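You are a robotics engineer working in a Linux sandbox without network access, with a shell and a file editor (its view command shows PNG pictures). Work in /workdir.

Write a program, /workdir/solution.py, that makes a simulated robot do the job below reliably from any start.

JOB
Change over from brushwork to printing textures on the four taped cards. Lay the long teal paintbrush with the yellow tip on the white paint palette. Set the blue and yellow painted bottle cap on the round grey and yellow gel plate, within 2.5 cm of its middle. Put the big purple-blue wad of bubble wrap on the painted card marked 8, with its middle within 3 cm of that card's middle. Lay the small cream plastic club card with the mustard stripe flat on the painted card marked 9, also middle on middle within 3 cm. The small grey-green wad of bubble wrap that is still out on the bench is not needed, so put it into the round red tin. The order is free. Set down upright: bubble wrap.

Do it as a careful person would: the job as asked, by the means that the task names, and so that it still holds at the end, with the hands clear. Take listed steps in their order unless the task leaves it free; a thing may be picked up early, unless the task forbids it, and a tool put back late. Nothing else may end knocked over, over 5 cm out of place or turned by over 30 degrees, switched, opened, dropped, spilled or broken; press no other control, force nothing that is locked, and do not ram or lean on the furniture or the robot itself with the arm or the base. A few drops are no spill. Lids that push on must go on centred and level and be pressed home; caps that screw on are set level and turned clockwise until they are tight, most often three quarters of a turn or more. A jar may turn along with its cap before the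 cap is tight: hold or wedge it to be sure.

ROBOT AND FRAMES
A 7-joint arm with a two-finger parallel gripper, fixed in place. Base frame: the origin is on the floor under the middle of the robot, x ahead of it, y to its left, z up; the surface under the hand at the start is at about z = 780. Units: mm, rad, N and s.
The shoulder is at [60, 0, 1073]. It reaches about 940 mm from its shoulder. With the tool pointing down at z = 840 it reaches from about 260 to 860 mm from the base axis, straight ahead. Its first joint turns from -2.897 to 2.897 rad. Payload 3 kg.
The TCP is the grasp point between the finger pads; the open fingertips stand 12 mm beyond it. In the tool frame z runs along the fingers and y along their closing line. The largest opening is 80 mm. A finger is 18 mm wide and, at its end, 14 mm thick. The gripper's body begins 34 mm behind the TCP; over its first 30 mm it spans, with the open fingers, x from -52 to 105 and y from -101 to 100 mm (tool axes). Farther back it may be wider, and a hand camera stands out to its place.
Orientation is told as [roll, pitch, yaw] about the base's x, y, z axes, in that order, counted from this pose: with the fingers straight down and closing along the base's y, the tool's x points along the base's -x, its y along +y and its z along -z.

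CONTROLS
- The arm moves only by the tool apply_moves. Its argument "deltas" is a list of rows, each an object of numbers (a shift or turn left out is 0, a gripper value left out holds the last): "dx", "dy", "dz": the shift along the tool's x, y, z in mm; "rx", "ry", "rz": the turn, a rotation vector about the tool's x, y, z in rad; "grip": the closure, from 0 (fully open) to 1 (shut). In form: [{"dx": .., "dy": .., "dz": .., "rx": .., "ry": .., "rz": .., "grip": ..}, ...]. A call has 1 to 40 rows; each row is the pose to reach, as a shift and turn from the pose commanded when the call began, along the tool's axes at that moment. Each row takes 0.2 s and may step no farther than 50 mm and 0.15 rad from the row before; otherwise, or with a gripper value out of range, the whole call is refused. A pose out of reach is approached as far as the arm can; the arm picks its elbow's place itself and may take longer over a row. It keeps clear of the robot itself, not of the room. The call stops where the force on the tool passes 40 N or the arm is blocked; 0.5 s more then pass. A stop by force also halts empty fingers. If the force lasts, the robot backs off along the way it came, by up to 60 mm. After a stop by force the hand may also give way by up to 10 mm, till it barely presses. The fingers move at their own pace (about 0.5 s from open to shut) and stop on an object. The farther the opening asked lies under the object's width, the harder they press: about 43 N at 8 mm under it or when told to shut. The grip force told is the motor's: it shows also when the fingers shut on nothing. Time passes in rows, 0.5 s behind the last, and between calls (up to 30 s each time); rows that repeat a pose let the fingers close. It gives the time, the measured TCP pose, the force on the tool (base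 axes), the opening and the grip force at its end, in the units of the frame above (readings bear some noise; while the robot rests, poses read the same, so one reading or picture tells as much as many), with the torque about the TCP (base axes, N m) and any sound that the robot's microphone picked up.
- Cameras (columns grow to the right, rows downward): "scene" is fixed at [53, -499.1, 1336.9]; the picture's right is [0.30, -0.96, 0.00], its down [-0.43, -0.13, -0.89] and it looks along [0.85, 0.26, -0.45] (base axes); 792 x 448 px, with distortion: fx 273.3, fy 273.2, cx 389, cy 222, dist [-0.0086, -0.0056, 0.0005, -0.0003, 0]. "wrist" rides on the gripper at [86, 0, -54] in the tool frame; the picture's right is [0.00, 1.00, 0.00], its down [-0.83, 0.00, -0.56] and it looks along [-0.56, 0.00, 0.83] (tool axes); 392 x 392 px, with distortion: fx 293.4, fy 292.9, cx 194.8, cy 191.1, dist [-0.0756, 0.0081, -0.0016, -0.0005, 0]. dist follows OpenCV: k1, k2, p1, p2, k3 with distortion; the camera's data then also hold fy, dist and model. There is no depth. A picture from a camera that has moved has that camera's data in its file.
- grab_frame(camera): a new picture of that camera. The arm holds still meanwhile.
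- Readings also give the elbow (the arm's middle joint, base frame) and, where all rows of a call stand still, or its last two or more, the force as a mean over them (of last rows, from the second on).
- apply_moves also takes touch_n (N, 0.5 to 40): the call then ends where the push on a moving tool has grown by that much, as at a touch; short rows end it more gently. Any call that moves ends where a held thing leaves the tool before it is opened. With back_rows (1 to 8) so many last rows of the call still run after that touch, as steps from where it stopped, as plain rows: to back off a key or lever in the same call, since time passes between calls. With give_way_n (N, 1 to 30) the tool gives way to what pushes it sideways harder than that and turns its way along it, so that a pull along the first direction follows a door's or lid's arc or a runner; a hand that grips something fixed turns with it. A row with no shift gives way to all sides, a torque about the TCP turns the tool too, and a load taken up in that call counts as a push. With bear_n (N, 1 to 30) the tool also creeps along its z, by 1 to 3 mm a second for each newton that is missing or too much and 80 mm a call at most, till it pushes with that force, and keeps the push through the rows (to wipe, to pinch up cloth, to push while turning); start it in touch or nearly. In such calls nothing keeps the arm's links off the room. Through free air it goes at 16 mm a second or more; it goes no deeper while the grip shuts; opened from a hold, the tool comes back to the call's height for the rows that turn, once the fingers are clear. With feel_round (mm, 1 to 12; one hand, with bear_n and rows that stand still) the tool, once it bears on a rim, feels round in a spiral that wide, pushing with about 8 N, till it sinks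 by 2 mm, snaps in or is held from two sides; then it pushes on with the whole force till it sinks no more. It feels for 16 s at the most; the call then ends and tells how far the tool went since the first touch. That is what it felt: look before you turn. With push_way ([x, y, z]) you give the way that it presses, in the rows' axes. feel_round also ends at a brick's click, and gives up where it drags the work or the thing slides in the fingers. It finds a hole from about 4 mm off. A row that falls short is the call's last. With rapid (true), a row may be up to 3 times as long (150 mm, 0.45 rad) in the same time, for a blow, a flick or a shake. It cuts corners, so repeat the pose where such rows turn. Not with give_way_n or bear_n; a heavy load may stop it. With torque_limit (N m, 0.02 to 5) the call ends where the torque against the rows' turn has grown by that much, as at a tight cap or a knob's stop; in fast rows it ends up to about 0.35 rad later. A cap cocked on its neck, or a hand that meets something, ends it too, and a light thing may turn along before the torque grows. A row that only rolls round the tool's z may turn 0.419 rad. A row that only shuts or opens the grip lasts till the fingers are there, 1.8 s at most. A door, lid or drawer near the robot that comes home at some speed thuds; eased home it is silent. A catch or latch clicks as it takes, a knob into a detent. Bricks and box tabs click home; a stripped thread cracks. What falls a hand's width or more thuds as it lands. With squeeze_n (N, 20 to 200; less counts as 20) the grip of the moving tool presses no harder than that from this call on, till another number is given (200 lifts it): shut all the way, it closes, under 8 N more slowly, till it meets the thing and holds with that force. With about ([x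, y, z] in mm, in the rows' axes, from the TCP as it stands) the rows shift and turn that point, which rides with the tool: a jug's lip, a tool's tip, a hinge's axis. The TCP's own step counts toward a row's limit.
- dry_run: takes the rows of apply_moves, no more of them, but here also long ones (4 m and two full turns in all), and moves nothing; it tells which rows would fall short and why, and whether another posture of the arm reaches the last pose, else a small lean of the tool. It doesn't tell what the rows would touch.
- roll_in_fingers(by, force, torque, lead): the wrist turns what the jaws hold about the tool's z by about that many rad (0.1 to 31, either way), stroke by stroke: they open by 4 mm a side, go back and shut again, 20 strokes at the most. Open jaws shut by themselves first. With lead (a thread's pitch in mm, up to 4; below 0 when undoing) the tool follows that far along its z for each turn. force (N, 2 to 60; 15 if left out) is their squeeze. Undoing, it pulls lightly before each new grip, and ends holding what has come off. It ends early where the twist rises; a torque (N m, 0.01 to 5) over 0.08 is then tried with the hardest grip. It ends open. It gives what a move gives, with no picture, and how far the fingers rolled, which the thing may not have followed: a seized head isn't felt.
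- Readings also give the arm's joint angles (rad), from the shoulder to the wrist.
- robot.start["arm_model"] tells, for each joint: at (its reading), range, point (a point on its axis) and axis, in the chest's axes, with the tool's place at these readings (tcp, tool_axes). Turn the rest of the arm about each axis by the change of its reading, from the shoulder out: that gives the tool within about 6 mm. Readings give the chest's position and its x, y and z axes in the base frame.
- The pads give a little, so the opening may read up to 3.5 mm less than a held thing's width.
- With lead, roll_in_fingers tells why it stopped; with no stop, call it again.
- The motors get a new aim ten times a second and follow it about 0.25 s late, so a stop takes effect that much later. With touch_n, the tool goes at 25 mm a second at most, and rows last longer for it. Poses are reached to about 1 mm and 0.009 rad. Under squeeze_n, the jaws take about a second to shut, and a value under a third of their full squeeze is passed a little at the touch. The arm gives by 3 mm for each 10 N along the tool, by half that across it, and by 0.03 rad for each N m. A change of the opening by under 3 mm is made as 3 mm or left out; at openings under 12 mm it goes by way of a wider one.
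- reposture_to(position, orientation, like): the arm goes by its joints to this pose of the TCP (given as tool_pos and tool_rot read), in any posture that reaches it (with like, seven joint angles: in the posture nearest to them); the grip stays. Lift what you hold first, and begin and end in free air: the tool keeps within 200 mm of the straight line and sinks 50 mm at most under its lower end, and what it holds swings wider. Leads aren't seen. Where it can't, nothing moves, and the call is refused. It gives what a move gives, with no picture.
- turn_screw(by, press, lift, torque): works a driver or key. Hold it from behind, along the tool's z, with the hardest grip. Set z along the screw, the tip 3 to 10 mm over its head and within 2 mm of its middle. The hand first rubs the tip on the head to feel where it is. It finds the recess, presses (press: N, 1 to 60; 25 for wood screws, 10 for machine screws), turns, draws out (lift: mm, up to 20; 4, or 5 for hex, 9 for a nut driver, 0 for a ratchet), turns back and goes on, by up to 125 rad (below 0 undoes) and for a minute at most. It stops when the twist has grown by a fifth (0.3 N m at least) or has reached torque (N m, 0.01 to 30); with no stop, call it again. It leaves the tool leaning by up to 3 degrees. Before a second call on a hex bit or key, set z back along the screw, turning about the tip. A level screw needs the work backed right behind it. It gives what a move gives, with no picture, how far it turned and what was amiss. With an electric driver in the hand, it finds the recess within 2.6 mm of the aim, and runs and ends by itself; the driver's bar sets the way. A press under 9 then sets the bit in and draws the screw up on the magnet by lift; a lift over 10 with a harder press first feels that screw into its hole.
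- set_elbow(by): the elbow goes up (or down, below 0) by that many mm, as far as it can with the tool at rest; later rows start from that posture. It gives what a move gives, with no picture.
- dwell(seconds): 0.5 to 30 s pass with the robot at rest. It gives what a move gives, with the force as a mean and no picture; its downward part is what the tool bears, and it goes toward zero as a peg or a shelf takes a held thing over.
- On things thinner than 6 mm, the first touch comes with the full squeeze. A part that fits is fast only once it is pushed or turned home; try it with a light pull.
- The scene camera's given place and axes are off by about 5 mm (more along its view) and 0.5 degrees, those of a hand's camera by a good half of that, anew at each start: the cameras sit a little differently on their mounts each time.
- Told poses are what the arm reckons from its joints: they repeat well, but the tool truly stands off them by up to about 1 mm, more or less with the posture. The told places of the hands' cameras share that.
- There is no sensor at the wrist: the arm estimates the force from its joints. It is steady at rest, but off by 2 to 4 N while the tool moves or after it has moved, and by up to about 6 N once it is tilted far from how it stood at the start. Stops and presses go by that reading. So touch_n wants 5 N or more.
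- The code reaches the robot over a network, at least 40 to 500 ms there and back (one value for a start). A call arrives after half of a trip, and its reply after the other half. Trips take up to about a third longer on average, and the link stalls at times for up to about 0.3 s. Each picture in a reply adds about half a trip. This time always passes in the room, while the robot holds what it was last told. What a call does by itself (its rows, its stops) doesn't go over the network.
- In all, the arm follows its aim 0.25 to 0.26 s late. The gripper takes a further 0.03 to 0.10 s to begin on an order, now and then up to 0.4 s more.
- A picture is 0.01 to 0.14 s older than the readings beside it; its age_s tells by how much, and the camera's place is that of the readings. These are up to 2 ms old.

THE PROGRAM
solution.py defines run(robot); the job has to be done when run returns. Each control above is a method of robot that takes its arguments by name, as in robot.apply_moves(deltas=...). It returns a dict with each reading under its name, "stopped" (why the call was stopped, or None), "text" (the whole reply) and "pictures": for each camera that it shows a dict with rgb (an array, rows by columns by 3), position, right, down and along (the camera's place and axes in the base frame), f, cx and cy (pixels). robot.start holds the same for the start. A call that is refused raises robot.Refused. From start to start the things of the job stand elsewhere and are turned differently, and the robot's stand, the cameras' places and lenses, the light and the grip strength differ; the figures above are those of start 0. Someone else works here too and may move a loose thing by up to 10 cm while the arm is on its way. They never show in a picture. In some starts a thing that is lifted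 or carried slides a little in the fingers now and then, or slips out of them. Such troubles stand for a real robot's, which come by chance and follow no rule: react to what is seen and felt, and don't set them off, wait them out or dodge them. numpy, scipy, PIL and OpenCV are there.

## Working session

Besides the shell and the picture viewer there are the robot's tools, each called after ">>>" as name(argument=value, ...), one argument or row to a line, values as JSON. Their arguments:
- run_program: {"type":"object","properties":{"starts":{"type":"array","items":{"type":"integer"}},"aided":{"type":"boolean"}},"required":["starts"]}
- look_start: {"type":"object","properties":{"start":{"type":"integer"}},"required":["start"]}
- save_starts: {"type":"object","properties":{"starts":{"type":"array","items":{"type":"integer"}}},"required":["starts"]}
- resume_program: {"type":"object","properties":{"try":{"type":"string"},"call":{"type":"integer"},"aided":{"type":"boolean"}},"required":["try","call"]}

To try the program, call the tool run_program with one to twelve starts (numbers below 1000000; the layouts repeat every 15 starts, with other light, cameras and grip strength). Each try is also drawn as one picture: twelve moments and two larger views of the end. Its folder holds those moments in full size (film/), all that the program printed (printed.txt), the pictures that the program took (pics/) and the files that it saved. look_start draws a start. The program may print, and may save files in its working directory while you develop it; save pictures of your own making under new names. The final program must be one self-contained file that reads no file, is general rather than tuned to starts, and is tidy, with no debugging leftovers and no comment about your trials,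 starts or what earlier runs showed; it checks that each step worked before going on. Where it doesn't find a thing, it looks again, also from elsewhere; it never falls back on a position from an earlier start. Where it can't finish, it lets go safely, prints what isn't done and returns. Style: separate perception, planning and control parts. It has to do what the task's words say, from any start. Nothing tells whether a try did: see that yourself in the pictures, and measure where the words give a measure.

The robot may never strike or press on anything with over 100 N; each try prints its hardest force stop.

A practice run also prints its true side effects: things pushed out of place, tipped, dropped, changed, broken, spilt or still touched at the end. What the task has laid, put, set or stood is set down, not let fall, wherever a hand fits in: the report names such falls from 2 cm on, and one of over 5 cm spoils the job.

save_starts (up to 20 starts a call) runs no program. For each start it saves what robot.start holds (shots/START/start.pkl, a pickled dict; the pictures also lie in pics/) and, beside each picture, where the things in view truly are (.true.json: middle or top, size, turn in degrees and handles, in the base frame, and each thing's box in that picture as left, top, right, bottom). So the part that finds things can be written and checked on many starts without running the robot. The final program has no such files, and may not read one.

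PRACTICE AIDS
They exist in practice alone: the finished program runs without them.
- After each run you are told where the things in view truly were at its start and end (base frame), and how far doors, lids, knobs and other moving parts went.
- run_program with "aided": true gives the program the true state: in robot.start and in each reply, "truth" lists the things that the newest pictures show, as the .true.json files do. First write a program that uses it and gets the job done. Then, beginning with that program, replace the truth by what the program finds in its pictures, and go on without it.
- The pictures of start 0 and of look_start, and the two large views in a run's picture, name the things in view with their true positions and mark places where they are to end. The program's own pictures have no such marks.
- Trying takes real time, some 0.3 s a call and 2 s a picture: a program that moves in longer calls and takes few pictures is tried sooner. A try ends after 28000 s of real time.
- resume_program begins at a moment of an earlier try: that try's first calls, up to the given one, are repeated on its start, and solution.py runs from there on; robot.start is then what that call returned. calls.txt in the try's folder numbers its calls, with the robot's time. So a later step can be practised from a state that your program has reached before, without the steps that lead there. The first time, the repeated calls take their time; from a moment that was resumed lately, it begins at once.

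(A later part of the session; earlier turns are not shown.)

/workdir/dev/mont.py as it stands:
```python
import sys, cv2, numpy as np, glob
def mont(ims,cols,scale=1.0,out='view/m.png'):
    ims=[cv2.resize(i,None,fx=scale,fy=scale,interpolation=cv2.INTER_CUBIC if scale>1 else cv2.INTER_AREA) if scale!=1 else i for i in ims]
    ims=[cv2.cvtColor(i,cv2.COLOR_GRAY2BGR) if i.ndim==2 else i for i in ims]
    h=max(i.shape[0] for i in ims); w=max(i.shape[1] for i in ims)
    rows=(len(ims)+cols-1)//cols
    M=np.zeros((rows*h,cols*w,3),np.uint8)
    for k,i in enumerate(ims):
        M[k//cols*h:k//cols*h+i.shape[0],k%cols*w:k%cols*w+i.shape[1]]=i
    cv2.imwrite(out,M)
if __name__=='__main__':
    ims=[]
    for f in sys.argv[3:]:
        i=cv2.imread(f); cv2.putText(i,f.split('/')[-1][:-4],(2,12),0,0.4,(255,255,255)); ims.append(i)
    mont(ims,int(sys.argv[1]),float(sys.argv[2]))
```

```bash
cd /workdir && cat src/d_plan.py src/e_arm.py
```

```text
# ======================================================================== planning

STRETCHED_ELBOW = 0.5
LOWEST_TRAVEL, HIGHEST_TRAVEL = 170.0, 250.0
HAND_BOXES = (((-19, 19), (-101, 101), (-55, -34)), ((-28, 28), (-102, 102), (-112, -55)),
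              ((-52, -28), (-18, 18), (-85, -44)), ((72, 113), (-16, 16), (-85, -45)),
              ((25, 75), (-8, 8), (-100, -68)), ((0, 70), (-70, 0), (-140, -104)),
              ((-45, 45), (-45, 45), (-200, -104)))
ALL_ROUND = np.radians(np.arange(0, 360, 10))


class Kinematics:
    """Forward and inverse kinematics from the arm model that the robot reports."""

    def __init__(self, start):
        model = start["arm_model"]
        chest, axes = np.array(start["chest position"]), np.array(start["chest axes"]).T
        self.zero = np.array(model["at"])
        self.low, self.high = np.array(model["range"]).T
        self.points = chest + np.array(model["point"]) @ axes.T
        self.axes = unit(np.array(model["axis"]) @ axes.T)
        self.tcp = chest + axes @ np.array(model["tcp"])
        self.tool = Rotation.from_matrix(axes @ np.array(model["tool_axes"]).T).as_matrix()
        self.shoulder = self.points[1]

    def forward(self, joints):
        """Tool places and turns, and the joints' points and axes, for rows of joint angles."""
        turn = np.tile(np.eye(3), (len(joints), 1, 1))
        shift = np.zeros((len(joints), 3))
        points, axes = [], []
        for point, axis, angle in zip(self.points, self.axes, (joints - self.zero).T):
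            points.append(turn @ point + shift)
            axes.append(turn @ axis)
            turn = turn @ Rotation.from_rotvec(np.outer(angle, axis)).as_matrix()
            shift = points[-1] - turn @ point
        return turn @ self.tcp + shift, turn @ self.tool, np.stack(points, 1), np.stack(axes, 1)

    def natural(self, places, turns):
        """Elbow-up postures that face the given poses."""
        bearing = np.arctan2(places[:, 1] - self.shoulder[1], places[:, 0] - self.shoulder[0])
        roll = bearing - np.arctan2(-turns[:, 0, 1], turns[:, 1, 1])
        middle = (self.low[6] + self.high[6]) / 2
        joints = np.tile([0.0, 0.3, 0.0, 2.0, 0.0, 1.0, 0.0], (len(places), 1))
        joints[:, 0], joints[:, 6] = bearing, middle + wrapped(roll - middle)
        return joints

    def inverse(self, places, turns, seeds=None):
        """Joint angles for many poses, and the room (rad) they leave; the room is -1 out of reach."""
        joints = self.natural(places, turns) if seeds is None else seeds.copy()
        for step in range(60):
            at, facing, points, axes = self.forward(joints)
            twist = Rotation.from_matrix(turns @ facing.transpose(0, 2, 1)).as_rotvec()
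            error = np.hstack([(places - at) / 400, twist])
            jacobian = np.concatenate([np.cross(axes, at[:, None] - points) / 400, axes], 2)
            solver = jacobian @ np.linalg.inv(jacobian.transpose(0, 2, 1) @ jacobian + 2e-4 * np.eye(6))
            wish = (np.maximum(self.low + 0.35 - joints, 0) - np.maximum(joints - self.high + 0.35, 0))
            wish[:, 2] -= 0.15 * joints[:, 2]
            wish *= 0.5 * (step < 45)
            error_left = error - np.einsum("nji,nj->ni", jacobian, wish)
            change = wish + np.einsum("nji,ni->nj", solver, error_left)
            change *= np.minimum(1, 0.3 / (np.abs(change).max(1, keepdims=True) + 1e-9))
            joints = np.clip(joints + change, self.low, self.high)
            joints[:, 3] = np.maximum(joints[:, 3], STRETCHED_ELBOW)
        room = np.minimum(joints - self.low, self.high - joints).min(1)
        room = np.minimum(room, joints[:, 3] - STRETCHED_ELBOW)
        return joints, np.where(np.abs(error).max(1) < 0.002, room, -1.0)

    def postures(self, poses, seeds=None):
        return self.inverse(np.array([pose.place for pose in poses]), np.array([pose.turn for pose in poses]), seeds)


def overhead(kinematics, pose, level):
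    """The pose and posture over a pose from which the arm can travel, as high as it reaches well."""
    poses = [pose.at_height(max(pose.place[2], level + z)) for z in np.linspace(HIGHEST_TRAVEL, LOWEST_TRAVEL, 5)]
    postures, room = kinematics.postures(poses)
    choice = np.minimum(room, 0.2).argmax()
    return poses[choice], postures[choice]


def viewpoint(kinematics, joints, target, distance, slant=0.0, yaws=ALL_ROUND):
    """A pose in easy reach from which the hand camera looks at the target, leaning by about slant."""
    options = list(itertools.product(yaws, np.radians(np.arange(0, 50, 8))))
    turns = [hand_turn(yaw, CAMERA_TILT - lean) for yaw, lean in options]
    poses = [Pose(target - turn @ (distance * CAMERA_AXES[:, 2] + CAMERA_PLACE), turn) for turn in turns]
    postures, room = kinematics.postures(poses)
    cost = (np.abs(np.array(options)[:, 1] - slant) + 0.06 * np.abs(postures - joints).max(1)
            + 3 * np.maximum(0.35 - room, 0))
    return poses[cost.argmin()]


def box_points(boxes, spacing):
    """Points on the faces of boxes."""
    points = []
    for box in boxes:
        ticks = [np.linspace(low, high, int((high - low) / spacing) + 2) for low, high in box]
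        lattice = np.array(list(itertools.product(*ticks)))
        points.append(lattice[(np.isclose(lattice[..., None], box)).any((1, 2))])
    return np.vstack(points)


def finger_points(opening):
    inner = opening / 2
    one = box_points((((-9, 9), (inner, inner + FINGER_THICKNESS), (-6, FINGERTIP)),
                      ((-10, 10), (inner, inner + 26), (-34, -6))), 6)
    return np.vstack([one, one * [1, -1, 1]])


class Surroundings:
    """The distance to what stands on the bench near a place."""

    def __init__(self, grid, level, points, things):
        self.grid, self.level = grid, level
        tops = np.full(grid.shape, level)
        cells = np.round(grid.cell(points)).astype(int)
        inside = ((cells >= 0) & (cells < grid.shape)).all(1)
        np.maximum.at(tops, tuple(cells[inside].T), points[inside, 2])
        for thing in things:
            beyond = thing.beyond(grid.places())
            covered = np.abs(beyond + 2) < 3 if thing.kind is TIN else beyond < 1
            tops[covered] = np.maximum(tops[covered], thing.top[2])
        solid = level + grid.step * np.arange(80) < tops[..., None]
        solid[0, 0, 0] = True
        self.gaps = (ndimage.distance_transform_edt(~solid) - ndimage.distance_transform_edt(solid)) * grid.step

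    def gap(self, points):
        cells = np.concatenate([self.grid.cell(points), (points[..., 2:] - self.level) / self.grid.step], -1)
        return ndimage.map_coordinates(self.gaps, np.moveaxis(cells, -1, 0), order=1, mode="nearest")


@dataclass
class Option:
    """One way to take or to put a thing. Two options go together when they have the same hold."""
    poses: list
    hold: float
    cost: float = 0.0
    safety: float = 0.0

    @property
    def merit(self):
        return self.safety - self.cost


def feasible(options, kinematics, surroundings, opening):
    """The options that can be done, with their safety: 1 with ample room for hand, fingers and joints."""
    places = np.array([[pose.place for pose in option.poses] for option in options])
    turns = np.array([[pose.turn for pose in option.poses] for option in options])

    def spread(points):
        return np.einsum("nkij,pj->nkpi", turns, points) + places[:, :, None]

    body, fingers = spread(box_points(HAND_BOXES, 14)), spread(finger_points(opening))
    finger_room = (surroundings.gap(fingers) + 3) / 15
    tips = fingers[..., 2] < surroundings.level + 22
    margins = [(surroundings.gap(body).min((1, 2)) - 3) / 22,
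               (body[..., 2].min((1, 2)) - surroundings.level - 1) / 3,
               np.where(tips, np.maximum(finger_room, 0.1 + finger_room / 10), finger_room).min((1, 2))]
    safety = np.minimum(np.min(margins, 0), 1)
    above = places[:, -1] * [1, 1, 0] + (surroundings.level + LOWEST_TRAVEL) * UP
    for place, turn in ((places[:, 0], turns[:, 0]), (above, turns[:, -1])):
        hopeful = safety > 0
        if hopeful.any():
            room = kinematics.inverse(place[hopeful], turn[hopeful])[1]
            safety[hopeful] = np.minimum(safety[hopeful], np.where(room > 0.04, 0.4 + 2.5 * room, 0))
    for option, value in zip(options, safety):
        option.safety = value
    return [option for option in options if option.safety > 0]


def best(options):
    if not options:
        raise Trouble("there is no room for the hand")
    return max(options, key=lambda option: option.merit)


def best_pair(takes, puts):
    """The take and the put with one hold of which the worse is best."""
    holds = {option.hold for option in takes} & {option.hold for option in puts}
    if not holds:
        raise Trouble("there is no room for the hand")
    pairs = [[best([option for option in options if option.hold == hold]) for options in (takes, puts)]
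             for hold in sorted(holds)]
    return max(pairs, key=lambda pair: 3 * min(pair[0].merit, pair[1].merit) + pair[0].merit + pair[1].merit)


def fingertips_on(place, turn):
    """The pose over a place in which the lowest corner of the fingertips is level with it."""
    return Pose(place + (9 * abs(turn[2, 0]) - FINGERTIP * turn[2, 2]) * UP, turn)


def spots_around(middle, radii):
    """The middle and rings of places round it, each with its distance from the middle."""
    rings = [(middle + radius * level_way(heading), radius) for radius in radii for heading in ALL_ROUND[::4]]
    return [(middle, 0)] + rings


def leaning_hand(edge, outward, lean, side, opening, depth):
    """The hand leans outward, and a card's edge lies on its lower pad, depth up from the tip."""
    along = -outward * np.sin(lean) - UP * np.cos(lean)
    lower = outward * np.cos(lean) - UP * np.sin(lean)
    turn = np.column_stack([np.cross(side * lower, along), side * lower, along])
    return Pose(edge + (depth - FINGERTIP) * along - opening / 2 * lower, turn)


def pitches(low, high):
    return np.radians(np.arange(low, high + 1, 8))


def pinches(place, yaws, tilts, cost=0.0):
    """Options with the fingertips just over the surface at a place."""
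    return [Option([fingertips_on(place + 2 * UP, hand_turn(yaw, pitch))], pitch, cost + 0.3 * abs(pitch))
            for yaw, pitch in itertools.product(yaws, tilts)]


def clasps(place, tilts, cost=0.0, yaws=ALL_ROUND):
    """Options with the TCP at a place."""
    return [Option([Pose(place, hand_turn(yaw, pitch))], pitch, cost + 0.5 * abs(pitch))
            for yaw, pitch in itertools.product(yaws, tilts)]


WEDGE_LEAN = np.radians(28)
WEDGE_OPENING = 22.5
WEDGE_DEPTH = 10.0
CARD_DEPTH = 16.0
SLIDE_OPENING = 24.0


def wedge_poses(card, outward, side, push):
    """The way to take a card by its faces: beside its end, pushing round its end, and up about its far end."""
    length = card.kind.length
    far_end = card.foot - (length / 2 + push) * outward
    wedged = leaning_hand(far_end + length * outward, outward, WEDGE_LEAN, side, WEDGE_OPENING, WEDGE_DEPTH)
    poses = [wedged.shifted((8 + push) * outward), wedged]
    for rise in (3, 12, 22, 32, 42, 52, 61):
        inward = max(length - np.sqrt(length ** 2 - (rise + 16) ** 2) - 9, -1.0)
        poses.append(wedged.shifted(rise * UP - inward * outward))
    return poses


def laying_poses(middle, outward, side, depth=CARD_DEPTH):
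    """The way to lay a card: far end down, near end lowered on the lower pad, and out from under it."""
    length = CLUB_CARD.length
    far_end = middle - (length / 2 - 9) * outward

    def stage(slope, lean, opening, depth):
        edge = far_end + length * (outward * np.cos(np.radians(slope)) + UP * np.sin(np.radians(slope)))
        return leaning_hand(edge, outward, np.radians(lean), side, opening, depth)

    poses = [stage(50, 40, 0, depth)]
    poses += [stage(slope, np.interp(slope, [13, 42], [30, 40]), SLIDE_OPENING, np.interp(slope, [13, 42], [10, depth]))
              for slope in (42, 34, 26, 19, 13)]
    return poses + [poses[-1].shifted(20 * outward)]


# ======================================================================== control


class Dropped(Trouble):
    """The held thing has left the fingers."""


class Refusal(Trouble):
    """The robot would not make a move."""


class Arm:
    """Moves the robot and keeps its newest readings."""

    def __init__(self, robot):
        self.robot, self.readings = robot, robot.start
        self.kinematics = Kinematics(robot.start)
        self.level = ROUGH_LEVEL
        self.loaded = False

    @property
    def pose(self):
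        return Pose(np.array(self.readings["tool_pos"], float), hand_turn(*self.readings["tool_rot"][::-1]))

    @property
    def joints(self):
        return np.array(self.readings["joint angles"], float)

    @property
    def opening(self):
        return self.readings["width"]

    def call(self, control, **arguments):
        """Runs a control and tells whether it ended at a touch; other stops are troubles."""
        try:
            self.readings = control(**arguments)
        except self.robot.Refused as refusal:
            raise Refusal(f"a move was refused: {refusal}") from None
        stop = self.readings["stopped"] or ""
        if "left the tool" in stop and self.loaded:
            self.loaded = False
            raise Dropped("it slipped out of the fingers")
        if not stop or "left the tool" in stop:
            return False
        if "touch_n" in arguments and ("as much as was asked" in stop or "passed its limit" in stop):
            return True
        raise Trouble(f"the arm was stopped: {stop}")

    def row(self, pose):
        now = self.pose
        shift = now.turn.T @ (pose.place - now.place)
        twist = Rotation.from_matrix(now.turn.T @ pose.turn).as_rotvec()
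        return dict(zip(("dx", "dy", "dz", "rx", "ry", "rz"), map(float, (*shift, *twist))))

    def follow(self, *poses, step=40.0, **options):
        """Goes through the poses in straight steps, and tells whether a touch ended the way."""
        way, last = [], self.pose
        for pose in poses:
            shift, twist = pose.place - last.place, Rotation.from_matrix(last.turn.T @ pose.turn).as_rotvec()
            count = int(max(np.linalg.norm(shift) / step, np.linalg.norm(twist) / 0.13)) + 1
            way += [Pose(last.place + part * shift, last.turn @ Rotation.from_rotvec(part * twist).as_matrix())
                    for part in np.arange(1, count + 1) / count]
            last = pose
        return any(self.call(self.robot.apply_moves, deltas=[self.row(pose) for pose in way[first:first + 40]],
                             **options) for first in range(0, len(way), 40))

    def shift(self, shift, **options):
        return self.follow(self.pose.shifted(shift), **options)

    def feel_down(self, pose, beyond, force=6.0):
        """Goes straight down to the pose and up to beyond past it; tells how far over it a touch came."""
        touched = (self.follow(pose.shifted(8 * UP), step=5, touch_n=force + 2)
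                   or self.follow(pose.shifted(-beyond * UP), step=0.8, touch_n=force))
        return self.pose.place[2] - pose.place[2] if touched else None

    def open_to(self, opening, **options):
        closure = float(np.clip(1 - opening / WIDE_OPEN, 0, 1))
        self.call(self.robot.apply_moves, deltas=[{"grip": closure}] * 2, **options)

    def shut(self, force):
        self.open_to(0.0, squeeze_n=force)

    def let_go(self, opening):
        self.loaded = False
        self.open_to(opening)

    def rise(self):
        above = overhead(self.kinematics, self.pose, self.level)[0]
        if above.place[2] > self.pose.place[2] + 5:
            self.follow(above, step=25 if self.loaded else 45)

    def swing(self, pose, posture):
        """Goes by the joints to a pose in free air, in two halves if the robot finds no direct way."""
        try:
            self.reposture(pose, posture)
        except Refusal:
            halfway = (self.joints + posture) / 2
            places, turns = self.kinematics.forward(halfway[None])[:2]
            self.reposture(*overhead(self.kinematics, Pose(places[0], turns[0]), self.level))
            self.reposture(pose, posture)

    def reposture(self, pose, posture):
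        angles = Rotation.from_matrix(pose.turn @ TOOL_DOWN).as_euler("xyz")
        self.call(self.robot.reposture_to, position=pose.place.tolist(), orientation=angles.tolist(),
                  like=posture.tolist())

    def travel(self, pose):
        """Goes up, over everything on the bench and straight down to the pose."""
        above, posture = overhead(self.kinematics, pose, self.level)
        self.rise()
        self.swing(above, posture)
        if above.place[2] > pose.place[2]:
            self.follow(pose, step=25 if self.loaded else 40)

    def picture(self):
        return View(self.robot.grab_frame(camera="wrist")["pictures"]["wrist"], self.opening)
```

```bash
cd /workdir && cat src/f_job.py
```

```text
# ======================================================================== the job

SURVEY_SPOTS = np.array([(330, -220), (330, 40), (330, 300), (330, 550), (545, 480), (545, 250), (545, 20),
                         (545, -210), (760, -130), (760, 110), (760, 350)])
SLANTED_SPOTS = np.array([(740, 250), (740, 0)])
LOOK_DISTANCE = 400.0
HOVER = 85.0
ROUNDS, ATTEMPTS = 3, 3


class Scout:
    """Takes the hand camera where it is needed, and keeps what it has found."""

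    def __init__(self, arm):
        self.arm, self.level = arm, ROUGH_LEVEL
        self.mount, self.gains, self.backdrop = np.zeros(6), np.ones(3, np.float32), None
        self.things, self.hints, self.points, self.doubted = {}, {}, np.zeros((0, 3)), []
        self.surveys = 0

    def view(self):
        view = self.arm.picture().correct(self.mount)
        view.gains = self.gains
        return view

    def aim(self, spot, slant=0.0, yaws=ALL_ROUND):
        target = np.array([spot[0], spot[1], self.level])
        self.arm.travel(viewpoint(self.arm.kinematics, self.arm.joints, target, LOOK_DISTANCE, slant, yaws))

    def find(self, kind, look, middle, reach):
        last = self.things.get(kind)
        if kind in WADS:
            return find_wad(kind, look, middle, reach, last, self.backdrop, self.things.get(TIN))
        return find_flat(kind, look, middle, reach, last)

    def note(self, kind, thing):
        """Keeps a sighting of a thing, or that it was not seen."""
        self.things.pop(kind, None)
        self.hints.pop(kind, None)
        if thing:
            self.things[kind], self.hints[kind] = thing, thing.foot
        return thing

    def expect(self, kind, place):
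        """Keeps where to look first for a thing that the hand has moved."""
        self.note(kind, None)
        self.hints[kind] = place

    def survey(self, kinds):
        """Looks over the whole bench, each time from other places, and notes where the things are."""
        offset = 70 * level_way(2.4 * self.surveys)[:2] * (self.surveys > 0)
        self.surveys += 1
        views = []
        for spots, slant in ((SURVEY_SPOTS, 0.0), (SLANTED_SPOTS, 0.6)):
            for spot in spots:
                self.aim(spot + offset, slant)
                views.append(self.view())
        if self.backdrop is None:
            self.learn(views)
        for kind in sorted(kinds, key=lambda kind: kind in WADS):
            self.note(kind, self.find(kind, Look(views, self.level), BENCH_MIDDLE + 5 * UP, BENCH_REACH))

    def learn(self, views):
        """Takes the camera's mount and colours, and the bench's level and looks, from the first survey."""
        self.mount, self.level = calibrate(views)
        self.arm.level, self.gains = self.level, white_balance(views)
        for view in views:
            view.gains = self.gains
        self.backdrop = Backdrop(Look(views, self.level))

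    def scan(self, spot, slant=0.0):
        """A picture from over the spot, and four from round that place."""
        self.aim(spot, slant)
        middle, views = self.arm.pose, [self.view()]
        for heading in np.radians([45, 135, 225, 315]):
            self.arm.follow(middle.shifted(52 * level_way(heading)))
            views.append(self.view())
        return Look(views, self.level)

    def locate(self, kind):
        """Finds a thing from close by, and gives it with the pictures of its surroundings."""
        for slant in (0.0, 0.0, 0.3, 0.0):
            if kind not in self.hints:
                self.survey([kind])
            if kind in self.hints:
                spot = self.hints[kind]
                look = self.scan(spot, slant)
                thing = self.note(kind, self.find(kind, look, spot, 170))
                if thing and apart(thing.foot, spot) < 45:
                    return thing, look
        raise Trouble(f"the {kind.name} was not found")

    def sees(self, thing, look=None):
        """Whether a look, or else a new picture from where the hand is, shows the thing as it stood."""
        fresh = self.find(thing.kind, look or Look([self.view()], self.level), thing.foot, 60)
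        return fresh is not None and apart(fresh.foot, thing.foot) < IN_PLACE and fresh.toppled == thing.toppled

    def confirm(self, thing):
        """Raises if a thing seems to have been moved, unless that doubt has proved groundless before."""
        groundless = any(old.kind is thing.kind and apart(old.foot, thing.foot) < 4 for old in self.doubted)
        if not groundless and not self.sees(thing):
            self.doubted.append(thing)
            raise Trouble(f"the {thing.kind.name} is no longer seen where it stood")

    def surroundings(self, place, look, ignored, clutter=np.zeros((0, 3))):
        """What stands round a place, from the pictures and from what is known."""
        kept = ~look.views[0].shows(self.points, 45) & (self.points[:, 2] > self.level + 30)
        self.points = np.vstack([self.points[kept], raised_points(look.views, self.level)])
        for thing in self.things.values():
            if thing.kind is not TIN:
                on_it = (thing.beyond(self.points) < 12) & (self.points[:, 2] < thing.top[2] + 14)
                self.points = self.points[~on_it]
        known = [thing for thing in self.things.values() if thing.kind not in ignored]
        return Surroundings(Grid.around(place, 240, 3.0), self.level, np.vstack([self.points, clutter]), known)


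class Task:
    """Moves one thing to its goal."""
    kind = goal_kind = None
    opening = release = WIDE_OPEN
    tolerance = 0.0

    def __init__(self, arm, scout):
        self.arm, self.scout = arm, scout
        self.missed, self.has_fallen = [], False
        self.trouble = "it was not begun"

    def work(self):
        """Tries till the thing is seen in its place, or the attempts are used up."""
        for _ in range(ATTEMPTS):
            try:
                self.attempt()
                self.trouble = None
                return
            except Trouble as trouble:
                self.trouble = str(trouble)
                print(f"{self.kind.name}: {trouble}")

    def recheck(self):
        """Looks whether a finished step still holds."""
        thing, goal = self.scout.things[self.kind], self.scout.things[self.goal_kind]
        try:
            self.scout.aim(thing.foot)
            if not self.scout.sees(thing) and not self.is_done(self.scout.locate(self.kind)[0], goal):
                raise Trouble("it is no longer in its place")
        except Trouble as trouble:
            self.trouble = str(trouble)

    def is_done(self, thing, goal):
        return apart(thing.foot, goal.foot) < self.tolerance and not self.has_fallen

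    def attempt(self):
        goal, look = self.scout.locate(self.goal_kind)
        puts = self.feasible(*self.puts(goal, look), self.release)
        thing, look = self.ready(goal)
        if self.is_done(thing, goal):
            return
        takes = self.feasible(*self.takes(thing, look), self.opening)
        self.carry(thing, takes, puts, goal.top, goal if self.goal_kind is TIN else None)
        thing, look = self.scout.locate(self.kind)
        if not (self.is_done(thing, goal) and self.scout.sees(goal, look)):
            raise Trouble("it does not lie as it should")

    def ready(self, goal):
        """Finds the thing and sees to it that it can be taken."""
        return self.scout.locate(self.kind)

    def feasible(self, options, surroundings, opening):
        return feasible(options, self.arm.kinematics, surroundings, opening)

    def carry(self, thing, takes, puts, place, vessel=None):
        """Takes the thing and puts it at a place, rather not by a grip that has missed before."""
        for take in takes:
            take.cost += 0.4 * sum(abs(closing @ take.poses[0].turn[:, 1]) > 0.9 for closing in self.missed)
        take, put = best_pair(takes, puts)
        try:
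            self.fetch(thing, take)
            self.arm.travel(overhead(self.arm.kinematics, put.poses[0], self.scout.level)[0])
            if vessel:
                self.scout.confirm(vessel)
            self.arm.follow(put.poses[0].shifted(HOVER * UP), step=25)
            self.put(put.poses)
            self.scout.expect(self.kind, place)
            self.has_fallen = False
        except Dropped:
            self.scout.expect(self.kind, self.arm.pose.at_height(self.scout.level).place)
            self.has_fallen = True
            raise
        finally:
            self.clear_hand(take)

    def fetch(self, thing, take):
        self.arm.travel(take.poses[0].shifted(HOVER * UP))
        self.scout.confirm(thing)
        self.arm.open_to(self.opening)
        self.missed.append(take.poses[0].turn[:, 1])
        self.take(take.poses)
        self.missed.clear()

    def clear_hand(self, take):
        """Sets down what is still held where it was taken, and lifts the open hand away."""
        if self.arm.loaded:
            with contextlib.suppress(Trouble):
                self.arm.travel(take.poses[0].shifted(HOVER * UP))
            with contextlib.suppress(Trouble):
                self.arm.feel_down(self.arm.pose.at_height(take.poses[0].place[2]), 3)
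        self.arm.let_go(max(self.arm.opening, self.release))
        self.arm.rise()
        self.arm.open_to(WIDE_OPEN)

    def lift(self):
        self.arm.loaded = True
        self.arm.shift(60 * UP, step=12)

    def leave(self):
        self.arm.let_go(self.release)
        self.arm.shift(70 * UP, step=14)


class PinchTask(Task):
    """A low, rigid thing is taken with the fingertips just over the surface."""

    def takes(self, thing, look):
        clutter = self.scout.backdrop.clutter(look, thing)
        return self.grips(thing), self.scout.surroundings(thing.foot, look, [self.kind], clutter)

    def puts(self, goal, look):
        return self.rests(goal), self.scout.surroundings(goal.foot, look, [self.kind, self.goal_kind])

    def take(self, poses):
        touch = self.arm.feel_down(poses[0], 8)
        if touch is not None and touch > 3:
            raise Trouble("the fingers did not come down beside it")
        self.arm.shift(2 * UP)
        self.arm.shut(25)
        if abs(self.arm.opening - self.kind.width + 1.5) > 3.5:
            self.arm.open_to(self.opening)
            raise Trouble("the fingers did not close on it")
        self.lift()

    def put(self, poses):
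        if self.arm.feel_down(poses[0], 8) is None:
            raise Trouble("nothing bears it")
        self.arm.shift(0.8 * UP)
        self.leave()


class BrushTask(PinchTask):
    kind, goal_kind, opening, release, tolerance = BRUSH, PALETTE, 32.0, 17.0, 35.0

    def grips(self, brush):
        return pinches(brush.foot, brush.heading + np.array([0, np.pi]), pitches(-16, 16))

    def rests(self, palette):
        return [option for askew in (0, 0.2, -0.2) for option in
                pinches(palette.top, palette.heading + askew + np.array([0, np.pi]), pitches(-16, 16), abs(askew))]


class CapTask(PinchTask):
    kind, goal_kind, opening, release, tolerance = CAP, GEL_PLATE, 45.0, 41.0, 21.0

    def grips(self, cap):
        return pinches(cap.foot, ALL_ROUND, pitches(-24, 32))

    def rests(self, plate):
        return [option for spot, off in spots_around(plate.top, [11])
                for option in pinches(spot, ALL_ROUND, pitches(-24, 32), off / 50)]


class WadTask(Task):
    """A soft wad is clasped over its middle with an upright hand, so that it stays upright."""
    grip_height = lying_grip_height = 0.0

    def is_done(self, wad, goal):
        return super().is_done(wad, goal) and not wad.toppled

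    def takes(self, wad, look):
        options = clasps(wad.foot + self.grip_height * UP, pitches(-16, 16))
        return options, self.scout.surroundings(wad.foot, look, [self.kind])

    def ready(self, goal):
        for _ in range(4):
            wad, look = self.scout.locate(self.kind)
            if not wad.toppled or self.is_done(wad, goal):
                return wad, look
            self.stand_up(wad, look, self.standing_place(goal))
        raise Trouble("it does not stand up")

    def stand_up(self, wad, look, place):
        """Stands a toppled wad up at a place; one that the leaning hand can't get at is only turned."""
        here = self.scout.surroundings(wad.foot, look, [self.kind])
        there = self.scout.surroundings(place, self.scout.scan(place), [self.kind])
        takes = self.feasible(self.tip_grips(wad), here, self.opening)
        puts = [Option([Pose(place + self.grip_height * UP, hand_turn(yaw, pitch))], 0, 2 * (pitch + 0.7))
                for yaw in ALL_ROUND for pitch in pitches(-40, -32)]
        if not takes:
            grips = [grip for heading in ALL_ROUND for grip in self.tip_grips(Thing(self.kind, place, heading))]
            handy = best(self.feasible(grips, there, self.opening)).poses[0].turn[:, 2]
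            takes = self.feasible(self.waist_grips(wad), here, self.opening)
            puts = self.waist_grips(Thing(self.kind, place, np.arctan2(-handy[1], -handy[0])))
        self.carry(wad, takes, self.feasible(puts, there, self.release), place)

    def tip_grips(self, wad):
        """The hand leans over a toppled wad's tip, so that it can swing through a right angle."""
        place = (wad.foot + (self.grip_height - self.kind.height / 2) * level_way(wad.heading)
                 + self.lying_grip_height * UP)
        return [Option([Pose(place, hand_turn(wad.heading, pitch))], 0, 2 * (1 - pitch))
                for pitch in np.radians([44, 49, 54])]

    def waist_grips(self, wad):
        place = wad.foot + self.lying_grip_height * UP
        return [Option([Pose(place, hand_turn(wad.heading + turn))], turn) for turn in (0, np.pi)]

    def take(self, poses):
        if self.arm.follow(poses[0], step=5, touch_n=6):
            raise Trouble("the fingers came down on it")
        for _ in range(6):
            before = self.arm.opening
            self.arm.shut(20)
            if before - self.arm.opening < 1:
                break
        if self.arm.opening < 5:
            self.arm.open_to(self.opening)
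            raise Trouble("the fingers did not close on it")
        self.lift()

    def put(self, poses):
        self.arm.feel_down(poses[0], 1.5, force=5)
        self.leave()


class BigWadTask(WadTask):
    kind, goal_kind, tolerance = BIG_WAD, CARD_8, 24.0
    grip_height, lying_grip_height = 53.0, 25.0

    def puts(self, card, look):
        options = [option for spot, off in spots_around(card.top, [10])
                   for option in clasps(spot + self.grip_height * UP, pitches(-16, 16), off / 40)]
        return options, self.scout.surroundings(card.foot, look, [self.kind, self.goal_kind])

    def standing_place(self, card):
        return card.top


class SmallWadTask(WadTask):
    kind, goal_kind, opening, release, tolerance = SMALL_WAD, TIN, 64.0, 46.0, 62.0
    grip_height, lying_grip_height = 52.0, 18.0
    stood_at = None

    def is_done(self, wad, tin):
        return apart(wad.foot, tin.foot) < self.tolerance

    def takes(self, wad, look):
        self.stood_at = wad.foot
        return super().takes(wad, look)

    def puts(self, tin, look):
        surroundings = self.scout.surroundings(tin.foot, look, [self.kind], tin_contents(look, tin))
        options = []
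        for spot, off in spots_around(tin.foot + 2 * UP, [12, 24]):
            crowding = max(0.0, 36 - surroundings.gap(spot + np.outer([30, 50, 65], UP)).min()) / 20
            options += clasps(spot + (self.grip_height + 2) * UP, pitches(-16, 16), crowding)
        return options, surroundings

    def standing_place(self, tin):
        return self.scout.things[self.kind].foot if self.stood_at is None else self.stood_at


class CardTask(Task):
    """The club card is taken by its faces, with a leaning hand, and let down on the lower pad."""
    kind, goal_kind, opening, release, tolerance = CLUB_CARD, CARD_9, WEDGE_OPENING, SLIDE_OPENING, 24.0

    def is_done(self, card, goal):
        return super().is_done(card, goal) and card.foot[2] < goal.foot[2] + 6

    def takes(self, card, look):
        """The end that overhangs its support least is best; the other must first be pushed in."""
        self.scout.aim(card.foot, np.radians(48), card.heading + np.radians([-90, 90]))
        support = find_support(card, self.scout.view(), self.scout.level)
        options = []
        for end, side in itertools.product((1, -1), repeat=2):
            push = float(np.clip(-end * support * 1.7, 0, 22))
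            options.append(Option(wedge_poses(card, end * level_way(card.heading), side, push), side, push / 30))
        return options, self.scout.surroundings(card.foot, look, [self.kind])

    def puts(self, card, look):
        options = [Option(laying_poses(card.top, level_way(card.heading + turn), side), side, 0.6 * abs(np.sin(turn)))
                   for turn in ALL_ROUND for side in (1, -1)]
        return options, self.scout.surroundings(card.foot, look, [self.kind, self.goal_kind])

    def take(self, poses):
        arm = self.arm
        touch = arm.feel_down(poses[0], 6, force=5)
        if touch is None or abs(touch) > 5:
            raise Trouble("the lower finger did not come down on the bench")
        poses = [pose.shifted((touch + 0.3) * UP) for pose in poses]
        arm.follow(poses[1], step=2)
        arm.shut(20)
        arm.follow(*poses[2:], step=4)
        arm.shift(-3 * UP)
        arm.open_to(12)
        arm.shift(10 * arm.pose.turn[:, 2], step=3)
        arm.shut(20)
        self.lift()

    def put(self, poses):
        arm = self.arm
        if arm.feel_down(poses[0], 10, force=5) is None:
            arm.loaded = False
            raise Dropped("there was no card in the fingers")
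        arm.shift(0.5 * UP)
        arm.let_go(self.release)
        arm.follow(*poses[1:], step=4)
        arm.shift(60 * UP, step=15)


def run(robot):
    arm = Arm(robot)
    scout = Scout(arm)
    tasks = [task(arm, scout) for task in (SmallWadTask, BrushTask, BigWadTask, CapTask, CardTask)]
    with contextlib.suppress(Trouble):
        scout.survey([kind for task in tasks for kind in (task.kind, task.goal_kind)])
    for _ in range(ROUNDS):
        for task in tasks:
            if task.trouble:
                task.work()
        for task in tasks:
            if not task.trouble:
                task.recheck()
        if not any(task.trouble for task in tasks):
            print("All five things were seen in their places.")
            return
    for task in tasks:
        if task.trouble:
            print(f"Not done: the {task.kind.name} to the {task.goal_kind.name}, since {task.trouble}.")
```

```bash
cd /workdir && cat dev/aid.py dev/rep.py dev/off.py dev/x.sh dev/x3.py; ls runs | tail -20
```

```text
# ---------------- dev harness (not part of the final program)
import pickle, time, traceback
np.set_printoptions(suppress=True)
NAMES={BRUSH:'round paintbrush',CAP:'large painted bottle cap',BIG_WAD:'blue bubble wrap wad',SMALL_WAD:'green bubble wrap wad',CLUB_CARD:'plastic club card',PALETTE:'paint palette',GEL_PLATE:'round gel plate',TIN:'red scrap tin',CARD_8:'number 8 card',CARD_9:'number 9 card'}
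TRUTH={}; SHOTS=[]; LOOKS=[]; _log=None
def log(*x):
    global _log
    if _log is None: _log=open('log.txt','w')
    _log.write(' '.join(str(v) for v in x)+'\n'); _log.flush()
def tr(n):
    t=TRUTH.get(n,{}); return f"{n.split()[0]}{t.get('centre')} y{t.get('yaw')} t{t.get('tilt')}"
def true_thing(kind,T=None):
    t=(T or TRUTH).get(NAMES[kind])
    if not t: return None
    c=np.array(t.get('centre',t.get('top')),float)
    if t.get('foot_top_z'): c[2]=t['foot_top_z'][0]+(2 if kind is BRUSH else 0)
    return Thing(kind,c,np.radians(t['yaw']+(90 if kind is PALETTE else 0)))
class Proxy:
    def __init__(s,robot):
        s.r=robot; s.start=robot.start; s.Refused=robot.Refused; s.n=0; s.last=robot.start
        for t in robot.start.get('truth',[]) or []: TRUTH[t['name']]=t
    def __getattr__(s,name):
        f=getattr(s.r,name)
        def g(**k):
            s.n+=1
            o=f(**k)
            for t in o.get('truth',[]) or []:
                old=TRUTH.get(t['name']); TRUTH[t['name']]=t
                if old and old.get('centre') and (np.abs(np.array(old['centre'])-t['centre']).max()>1.5 or abs((old.get('tilt') or 0)-(t.get('tilt') or 0))>2): log('      *',tr(t['name']),'was',old['centre'])
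            if name=='grab_frame':
                SHOTS.append(dict(pic=o['pictures'][k['camera']],w=s.last['width'],truth=dict(TRUTH),p=s.last['tool_pos'],rot=s.last['tool_rot'],call=s.n))
            else:
                s.last=o
                if o['tool_pos'][2]<1000 or o['stopped']: log(s.n,name[:5],o['tool_pos'],np.round(o['tool_rot'],2),'F',o['wrist_force'],'w',o['width'],o['finger_force'],{a:b for a,b in k.items() if a.endswith('_n')} or '',(o['stopped'] or '')[:60],[l for l in o['text'].split('\n') if 'sound' in l.lower() or 'heard' in l.lower()] or '')
            return o
        return g
_picture=Arm.picture
def picture(self):
    v=_picture(self); v.index=len(SHOTS)-1; return v
Arm.picture=picture
_find=Scout.find; MERITS=[]
_convincing=convincing
def convincing(matches,*a):
    MERITS[:]=sorted(matches,key=lambda m:-m[0]); return _convincing(matches,*a)
def find(self,kind,look,middle,reach):
    truth=true_thing(kind); t0=time.process_time()
    thing=_find(self,kind,look,middle,reach)
    at=lambda m:m[1].foot if isinstance(m[1],Thing) else m[1]
    top=MERITS[0][0] if MERITS else 0; riv=max([m[0] for m in MERITS if apart(at(m),at(MERITS[0]))>30],default=0)
    LOOKS.append(dict(kind=kind.name,views=[v.index for v in look.views],middle=np.array(middle),reach=reach,thing=thing and (thing.foot,thing.heading,thing.toppled),merit=top,rival=riv))
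    log('  find',kind.name,len(look.views),'m%.2f r%.2f'%(top,riv),thing and f'{thing.foot.round(1)} {np.degrees(wrapped(thing.heading)):.0f} {"TOPPLED" if thing.toppled else ""}','' if not truth else f'true {truth.foot} {np.degrees(wrapped(truth.heading)):.0f}', f'err {apart(thing.foot,truth.foot):.1f}' if thing and truth else '','t%.1f'%(time.process_time()-t0))
    return thing
Scout.find=find
_support=find_support
def find_support(*a):
    r=_support(*a); log('  support',r); return r
_calibrate=calibrate
def calibrate(views):
    r=_calibrate(views); log('calibrate',r[0].round(4),r[1]); return r
_best_pair=best_pair
def best_pair(takes,puts):
    log('  options',len(takes),len(puts)); r=_best_pair(takes,puts)
    for o in r: log('  plan',o.poses[0].place.round(),np.degrees(Rotation.from_matrix(o.poses[0].turn@TOOL_DOWN).as_euler('xyz')).round(),'safety %.2f cost %.2f'%(o.safety,o.cost))
    return r
_follow=Arm.follow
def follow(self,*a,**k):
    r=_follow(self,*a,**k)
    if WATCH and self.pose.place[2]<WATCH and (CARDING or self.loaded): self.picture()
    return r
Arm.follow=follow
CARDING=False
_attempt=Task.attempt
def attempt(self,*a,**k):
    global CARDING
    CARDING=self.kind is CLUB_CARD
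    log('==',self.kind.name,'cpu %.0f'%time.process_time()); return _attempt(self,*a,**k)
Task.attempt=attempt
_print=print
def print(*x): log('!!',*x); _print(*x)
_run=run
def run(robot):
    try: _run(Proxy(robot))
    except Exception: print(traceback.format_exc()[-900:])
    finally: pickle.dump(dict(shots=SHOTS,looks=LOOKS),open('rec.pkl','wb')); log('end cpu %.0f'%time.process_time())
"""summary of dev runs from their logs: weakest merits, troubles"""
import sys,re,glob
for d in sys.argv[1:]:
    L=open(d+'/log.txt').read().split('\n'); out=[]
    for l in L:
        m=re.match(r'  find (.*?) (\d+) m(\S+) r(\S+) (.*)',l)
        if m:
            e=re.search(r'err (\S+)',l); n=int(m[2])
            if m[5].startswith('None') or 'TOPP' in l or (e and float(e[1])>(4 if n==5 else 8)) or (n>1 and float(m[4])>0.75*float(m[3])): out.append(re.sub(' +',' ',l)[:130])
        elif l.startswith('!!') and 'All five' not in l or 'passed its' in l or 'left the' in l and 'w 0' in l: out.append(re.sub(' +',' ',l)[:150])
        elif 'plan' in l and float(l.split()[-3])<0.35: out.append(l)
    print('##',d,L[-2]); print('\n'.join(out))
import sys,pickle,time,glob,re,os
sys.path.insert(0,'/workdir/dev'); os.chdir('/workdir')
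exec(''.join(open(f).read() for f in sorted(glob.glob('src/[a-f]_*.py'))))
from mont import mont
NAMES={BRUSH:'round paintbrush',CAP:'large painted bottle cap',BIG_WAD:'blue bubble wrap wad',SMALL_WAD:'green bubble wrap wad',CLUB_CARD:'plastic club card',PALETTE:'paint palette',GEL_PLATE:'round gel plate',TIN:'red scrap tin',CARD_8:'number 8 card',CARD_9:'number 9 card'}
KINDS={k.name:k for k in NAMES}
np.set_printoptions(suppress=True,precision=2,linewidth=170)
def true_thing(kind,T):
    t=T.get(NAMES[kind])
    if not t: return None
    c=np.array(t.get('centre',t.get('top')),float)
    if t.get('foot_top_z'): c[2]=t['foot_top_z'][0]+(2 if kind is BRUSH else 0)
    return Thing(kind,c,np.radians(t['yaw']+(90 if kind is PALETTE else 0)))
class Rec:
    def __init__(s,d):
        s.dir=d; r=pickle.load(open(d+'/rec.pkl','rb')); s.shots=r['shots']; s.looks=r['looks']; s.start=int(d.split('start')[-1]); s._v={}
        s.mount=np.zeros(6); s.tint=np.ones(3,np.float32); c=d+'/cal.pkl'
        if os.path.exists(c): s.mount,s.level=pickle.load(open(c,'rb'))
        else: s.mount,s.level=calibrate(s.views(s.looks[0]['views'])); pickle.dump((s.mount,s.level),open(c,'wb'))
        s.tint=white_balance(s.views(s.looks[0]['views']))
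        s.kin=Kinematics(pickle.load(open(f'shots/{s.start%15}/start.pkl','rb')))
    def views(s,ids):
        vs=[View(s.shots[i]['pic'],s.shots[i]['w']).correct(s.mount) for i in ids]
        for v in vs: v.gains=s.tint
        return vs
    def look(s,L): return Look(s.views(L['views']),s.level)
    def truth(s,L): return s.shots[L['views'][-1]]['truth']
    def of(s,kind,n=None): return [L for L in s.looks if L['kind']==kind.name and (n is None or len(L['views'])==n)]
def bgr(a): return np.clip(a,0,255).astype(np.uint8)[...,::-1].copy()
def up(a): return a[::-1,::-1].copy()
def heat(a,lo,hi): return cv2.applyColorMap(np.clip((a-lo)/(hi-lo)*255,0,255).astype(np.uint8),cv2.COLORMAP_TURBO)
#!/bin/bash
cd /workdir; ./build.sh stub 0; echo "$2" >> solution.py; cat dev/$1.py >> solution.py

def print(*x): log("!!",*x)
def lay(arm,scout,kind,rng,dest):
    """dev: take the standing wad with a leaning hand and lay it down with its tip along a heading"""
    thing,look=scout.locate(kind); sur=scout.surroundings(thing,look,[kind]); op=80 if kind is BIG_WAD else 64
    place=np.array([*thing.foot[:2],780.+(56 if kind is BIG_WAD else 52)])
    opts=feasible(clasps(place,np.radians([-32])),arm.kinematics,sur,op); pose=max(opts,key=lambda o:o.merit).poses[0]
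    arm.open_to(op); arm.travel(pose.shifted(HOVER*UP)); arm.follow(pose,step=5,touch_n=6)
    for i in range(3): arm.shut(20)
    arm.loaded=True; arm.shift(80*UP,step=20)
    h=45 if kind is BIG_WAD else 30
    sur=scout.surroundings(Thing(kind,np.append(dest,780.)),scout.scan(dest),[kind])
    opts=feasible(clasps(np.array([*dest,780.+h]),np.radians([48])),arm.kinematics,sur,op); opts=[o for o in opts if o.safety>0.4] or opts
    pose=opts[rng.integers(len(opts))].poses[0]
    arm.travel(pose.shifted(HOVER*UP)); arm.feel_down(pose,10,force=5); arm.let_go(op); arm.shift(70*UP,step=14)
    print('laid',kind.name,'tip heading',np.degrees(np.arctan2(-pose.turn[1,2],-pose.turn[0,2])).round(),TRUTH[NAMES[kind]])
def shots(scout,kind):
    scout.arm.open_to(80); scout.note(kind,true_thing(kind)); th=scout.locate(kind)[0]
    for yaw in (-0.8,0.8):
        scout.aim(th.foot,0.6,np.arctan2(th.foot[1],th.foot[0])+np.array([yaw,yaw+np.pi])); find(kind,Look([scout.view()],scout.level),th.foot,100)
def _run(robot):
    arm=Arm(robot); scout=Scout(arm); rng=np.random.default_rng(int(abs(robot.start['tool_pos'][0])*10))
    scout.survey(list(NAMES))
    for kind in (BIG_WAD,SMALL_WAD):
        shots(scout,kind)
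        try: lay(arm,scout,kind,rng,true_thing(kind).foot[:2])
        except Trouble as e: print(e); arm.let_go(80)
        shots(scout,kind)
    scout.survey(list(NAMES))
014_start26
014_start27
014_start28
014_start29
015_start21
015_start23
016_start21
016_start23
017_start21
017_start23
017_start26
017_start28
018_start30
018_start31
019_start32
019_start33
019_start35
019_start36
019_start37
019_start38
```

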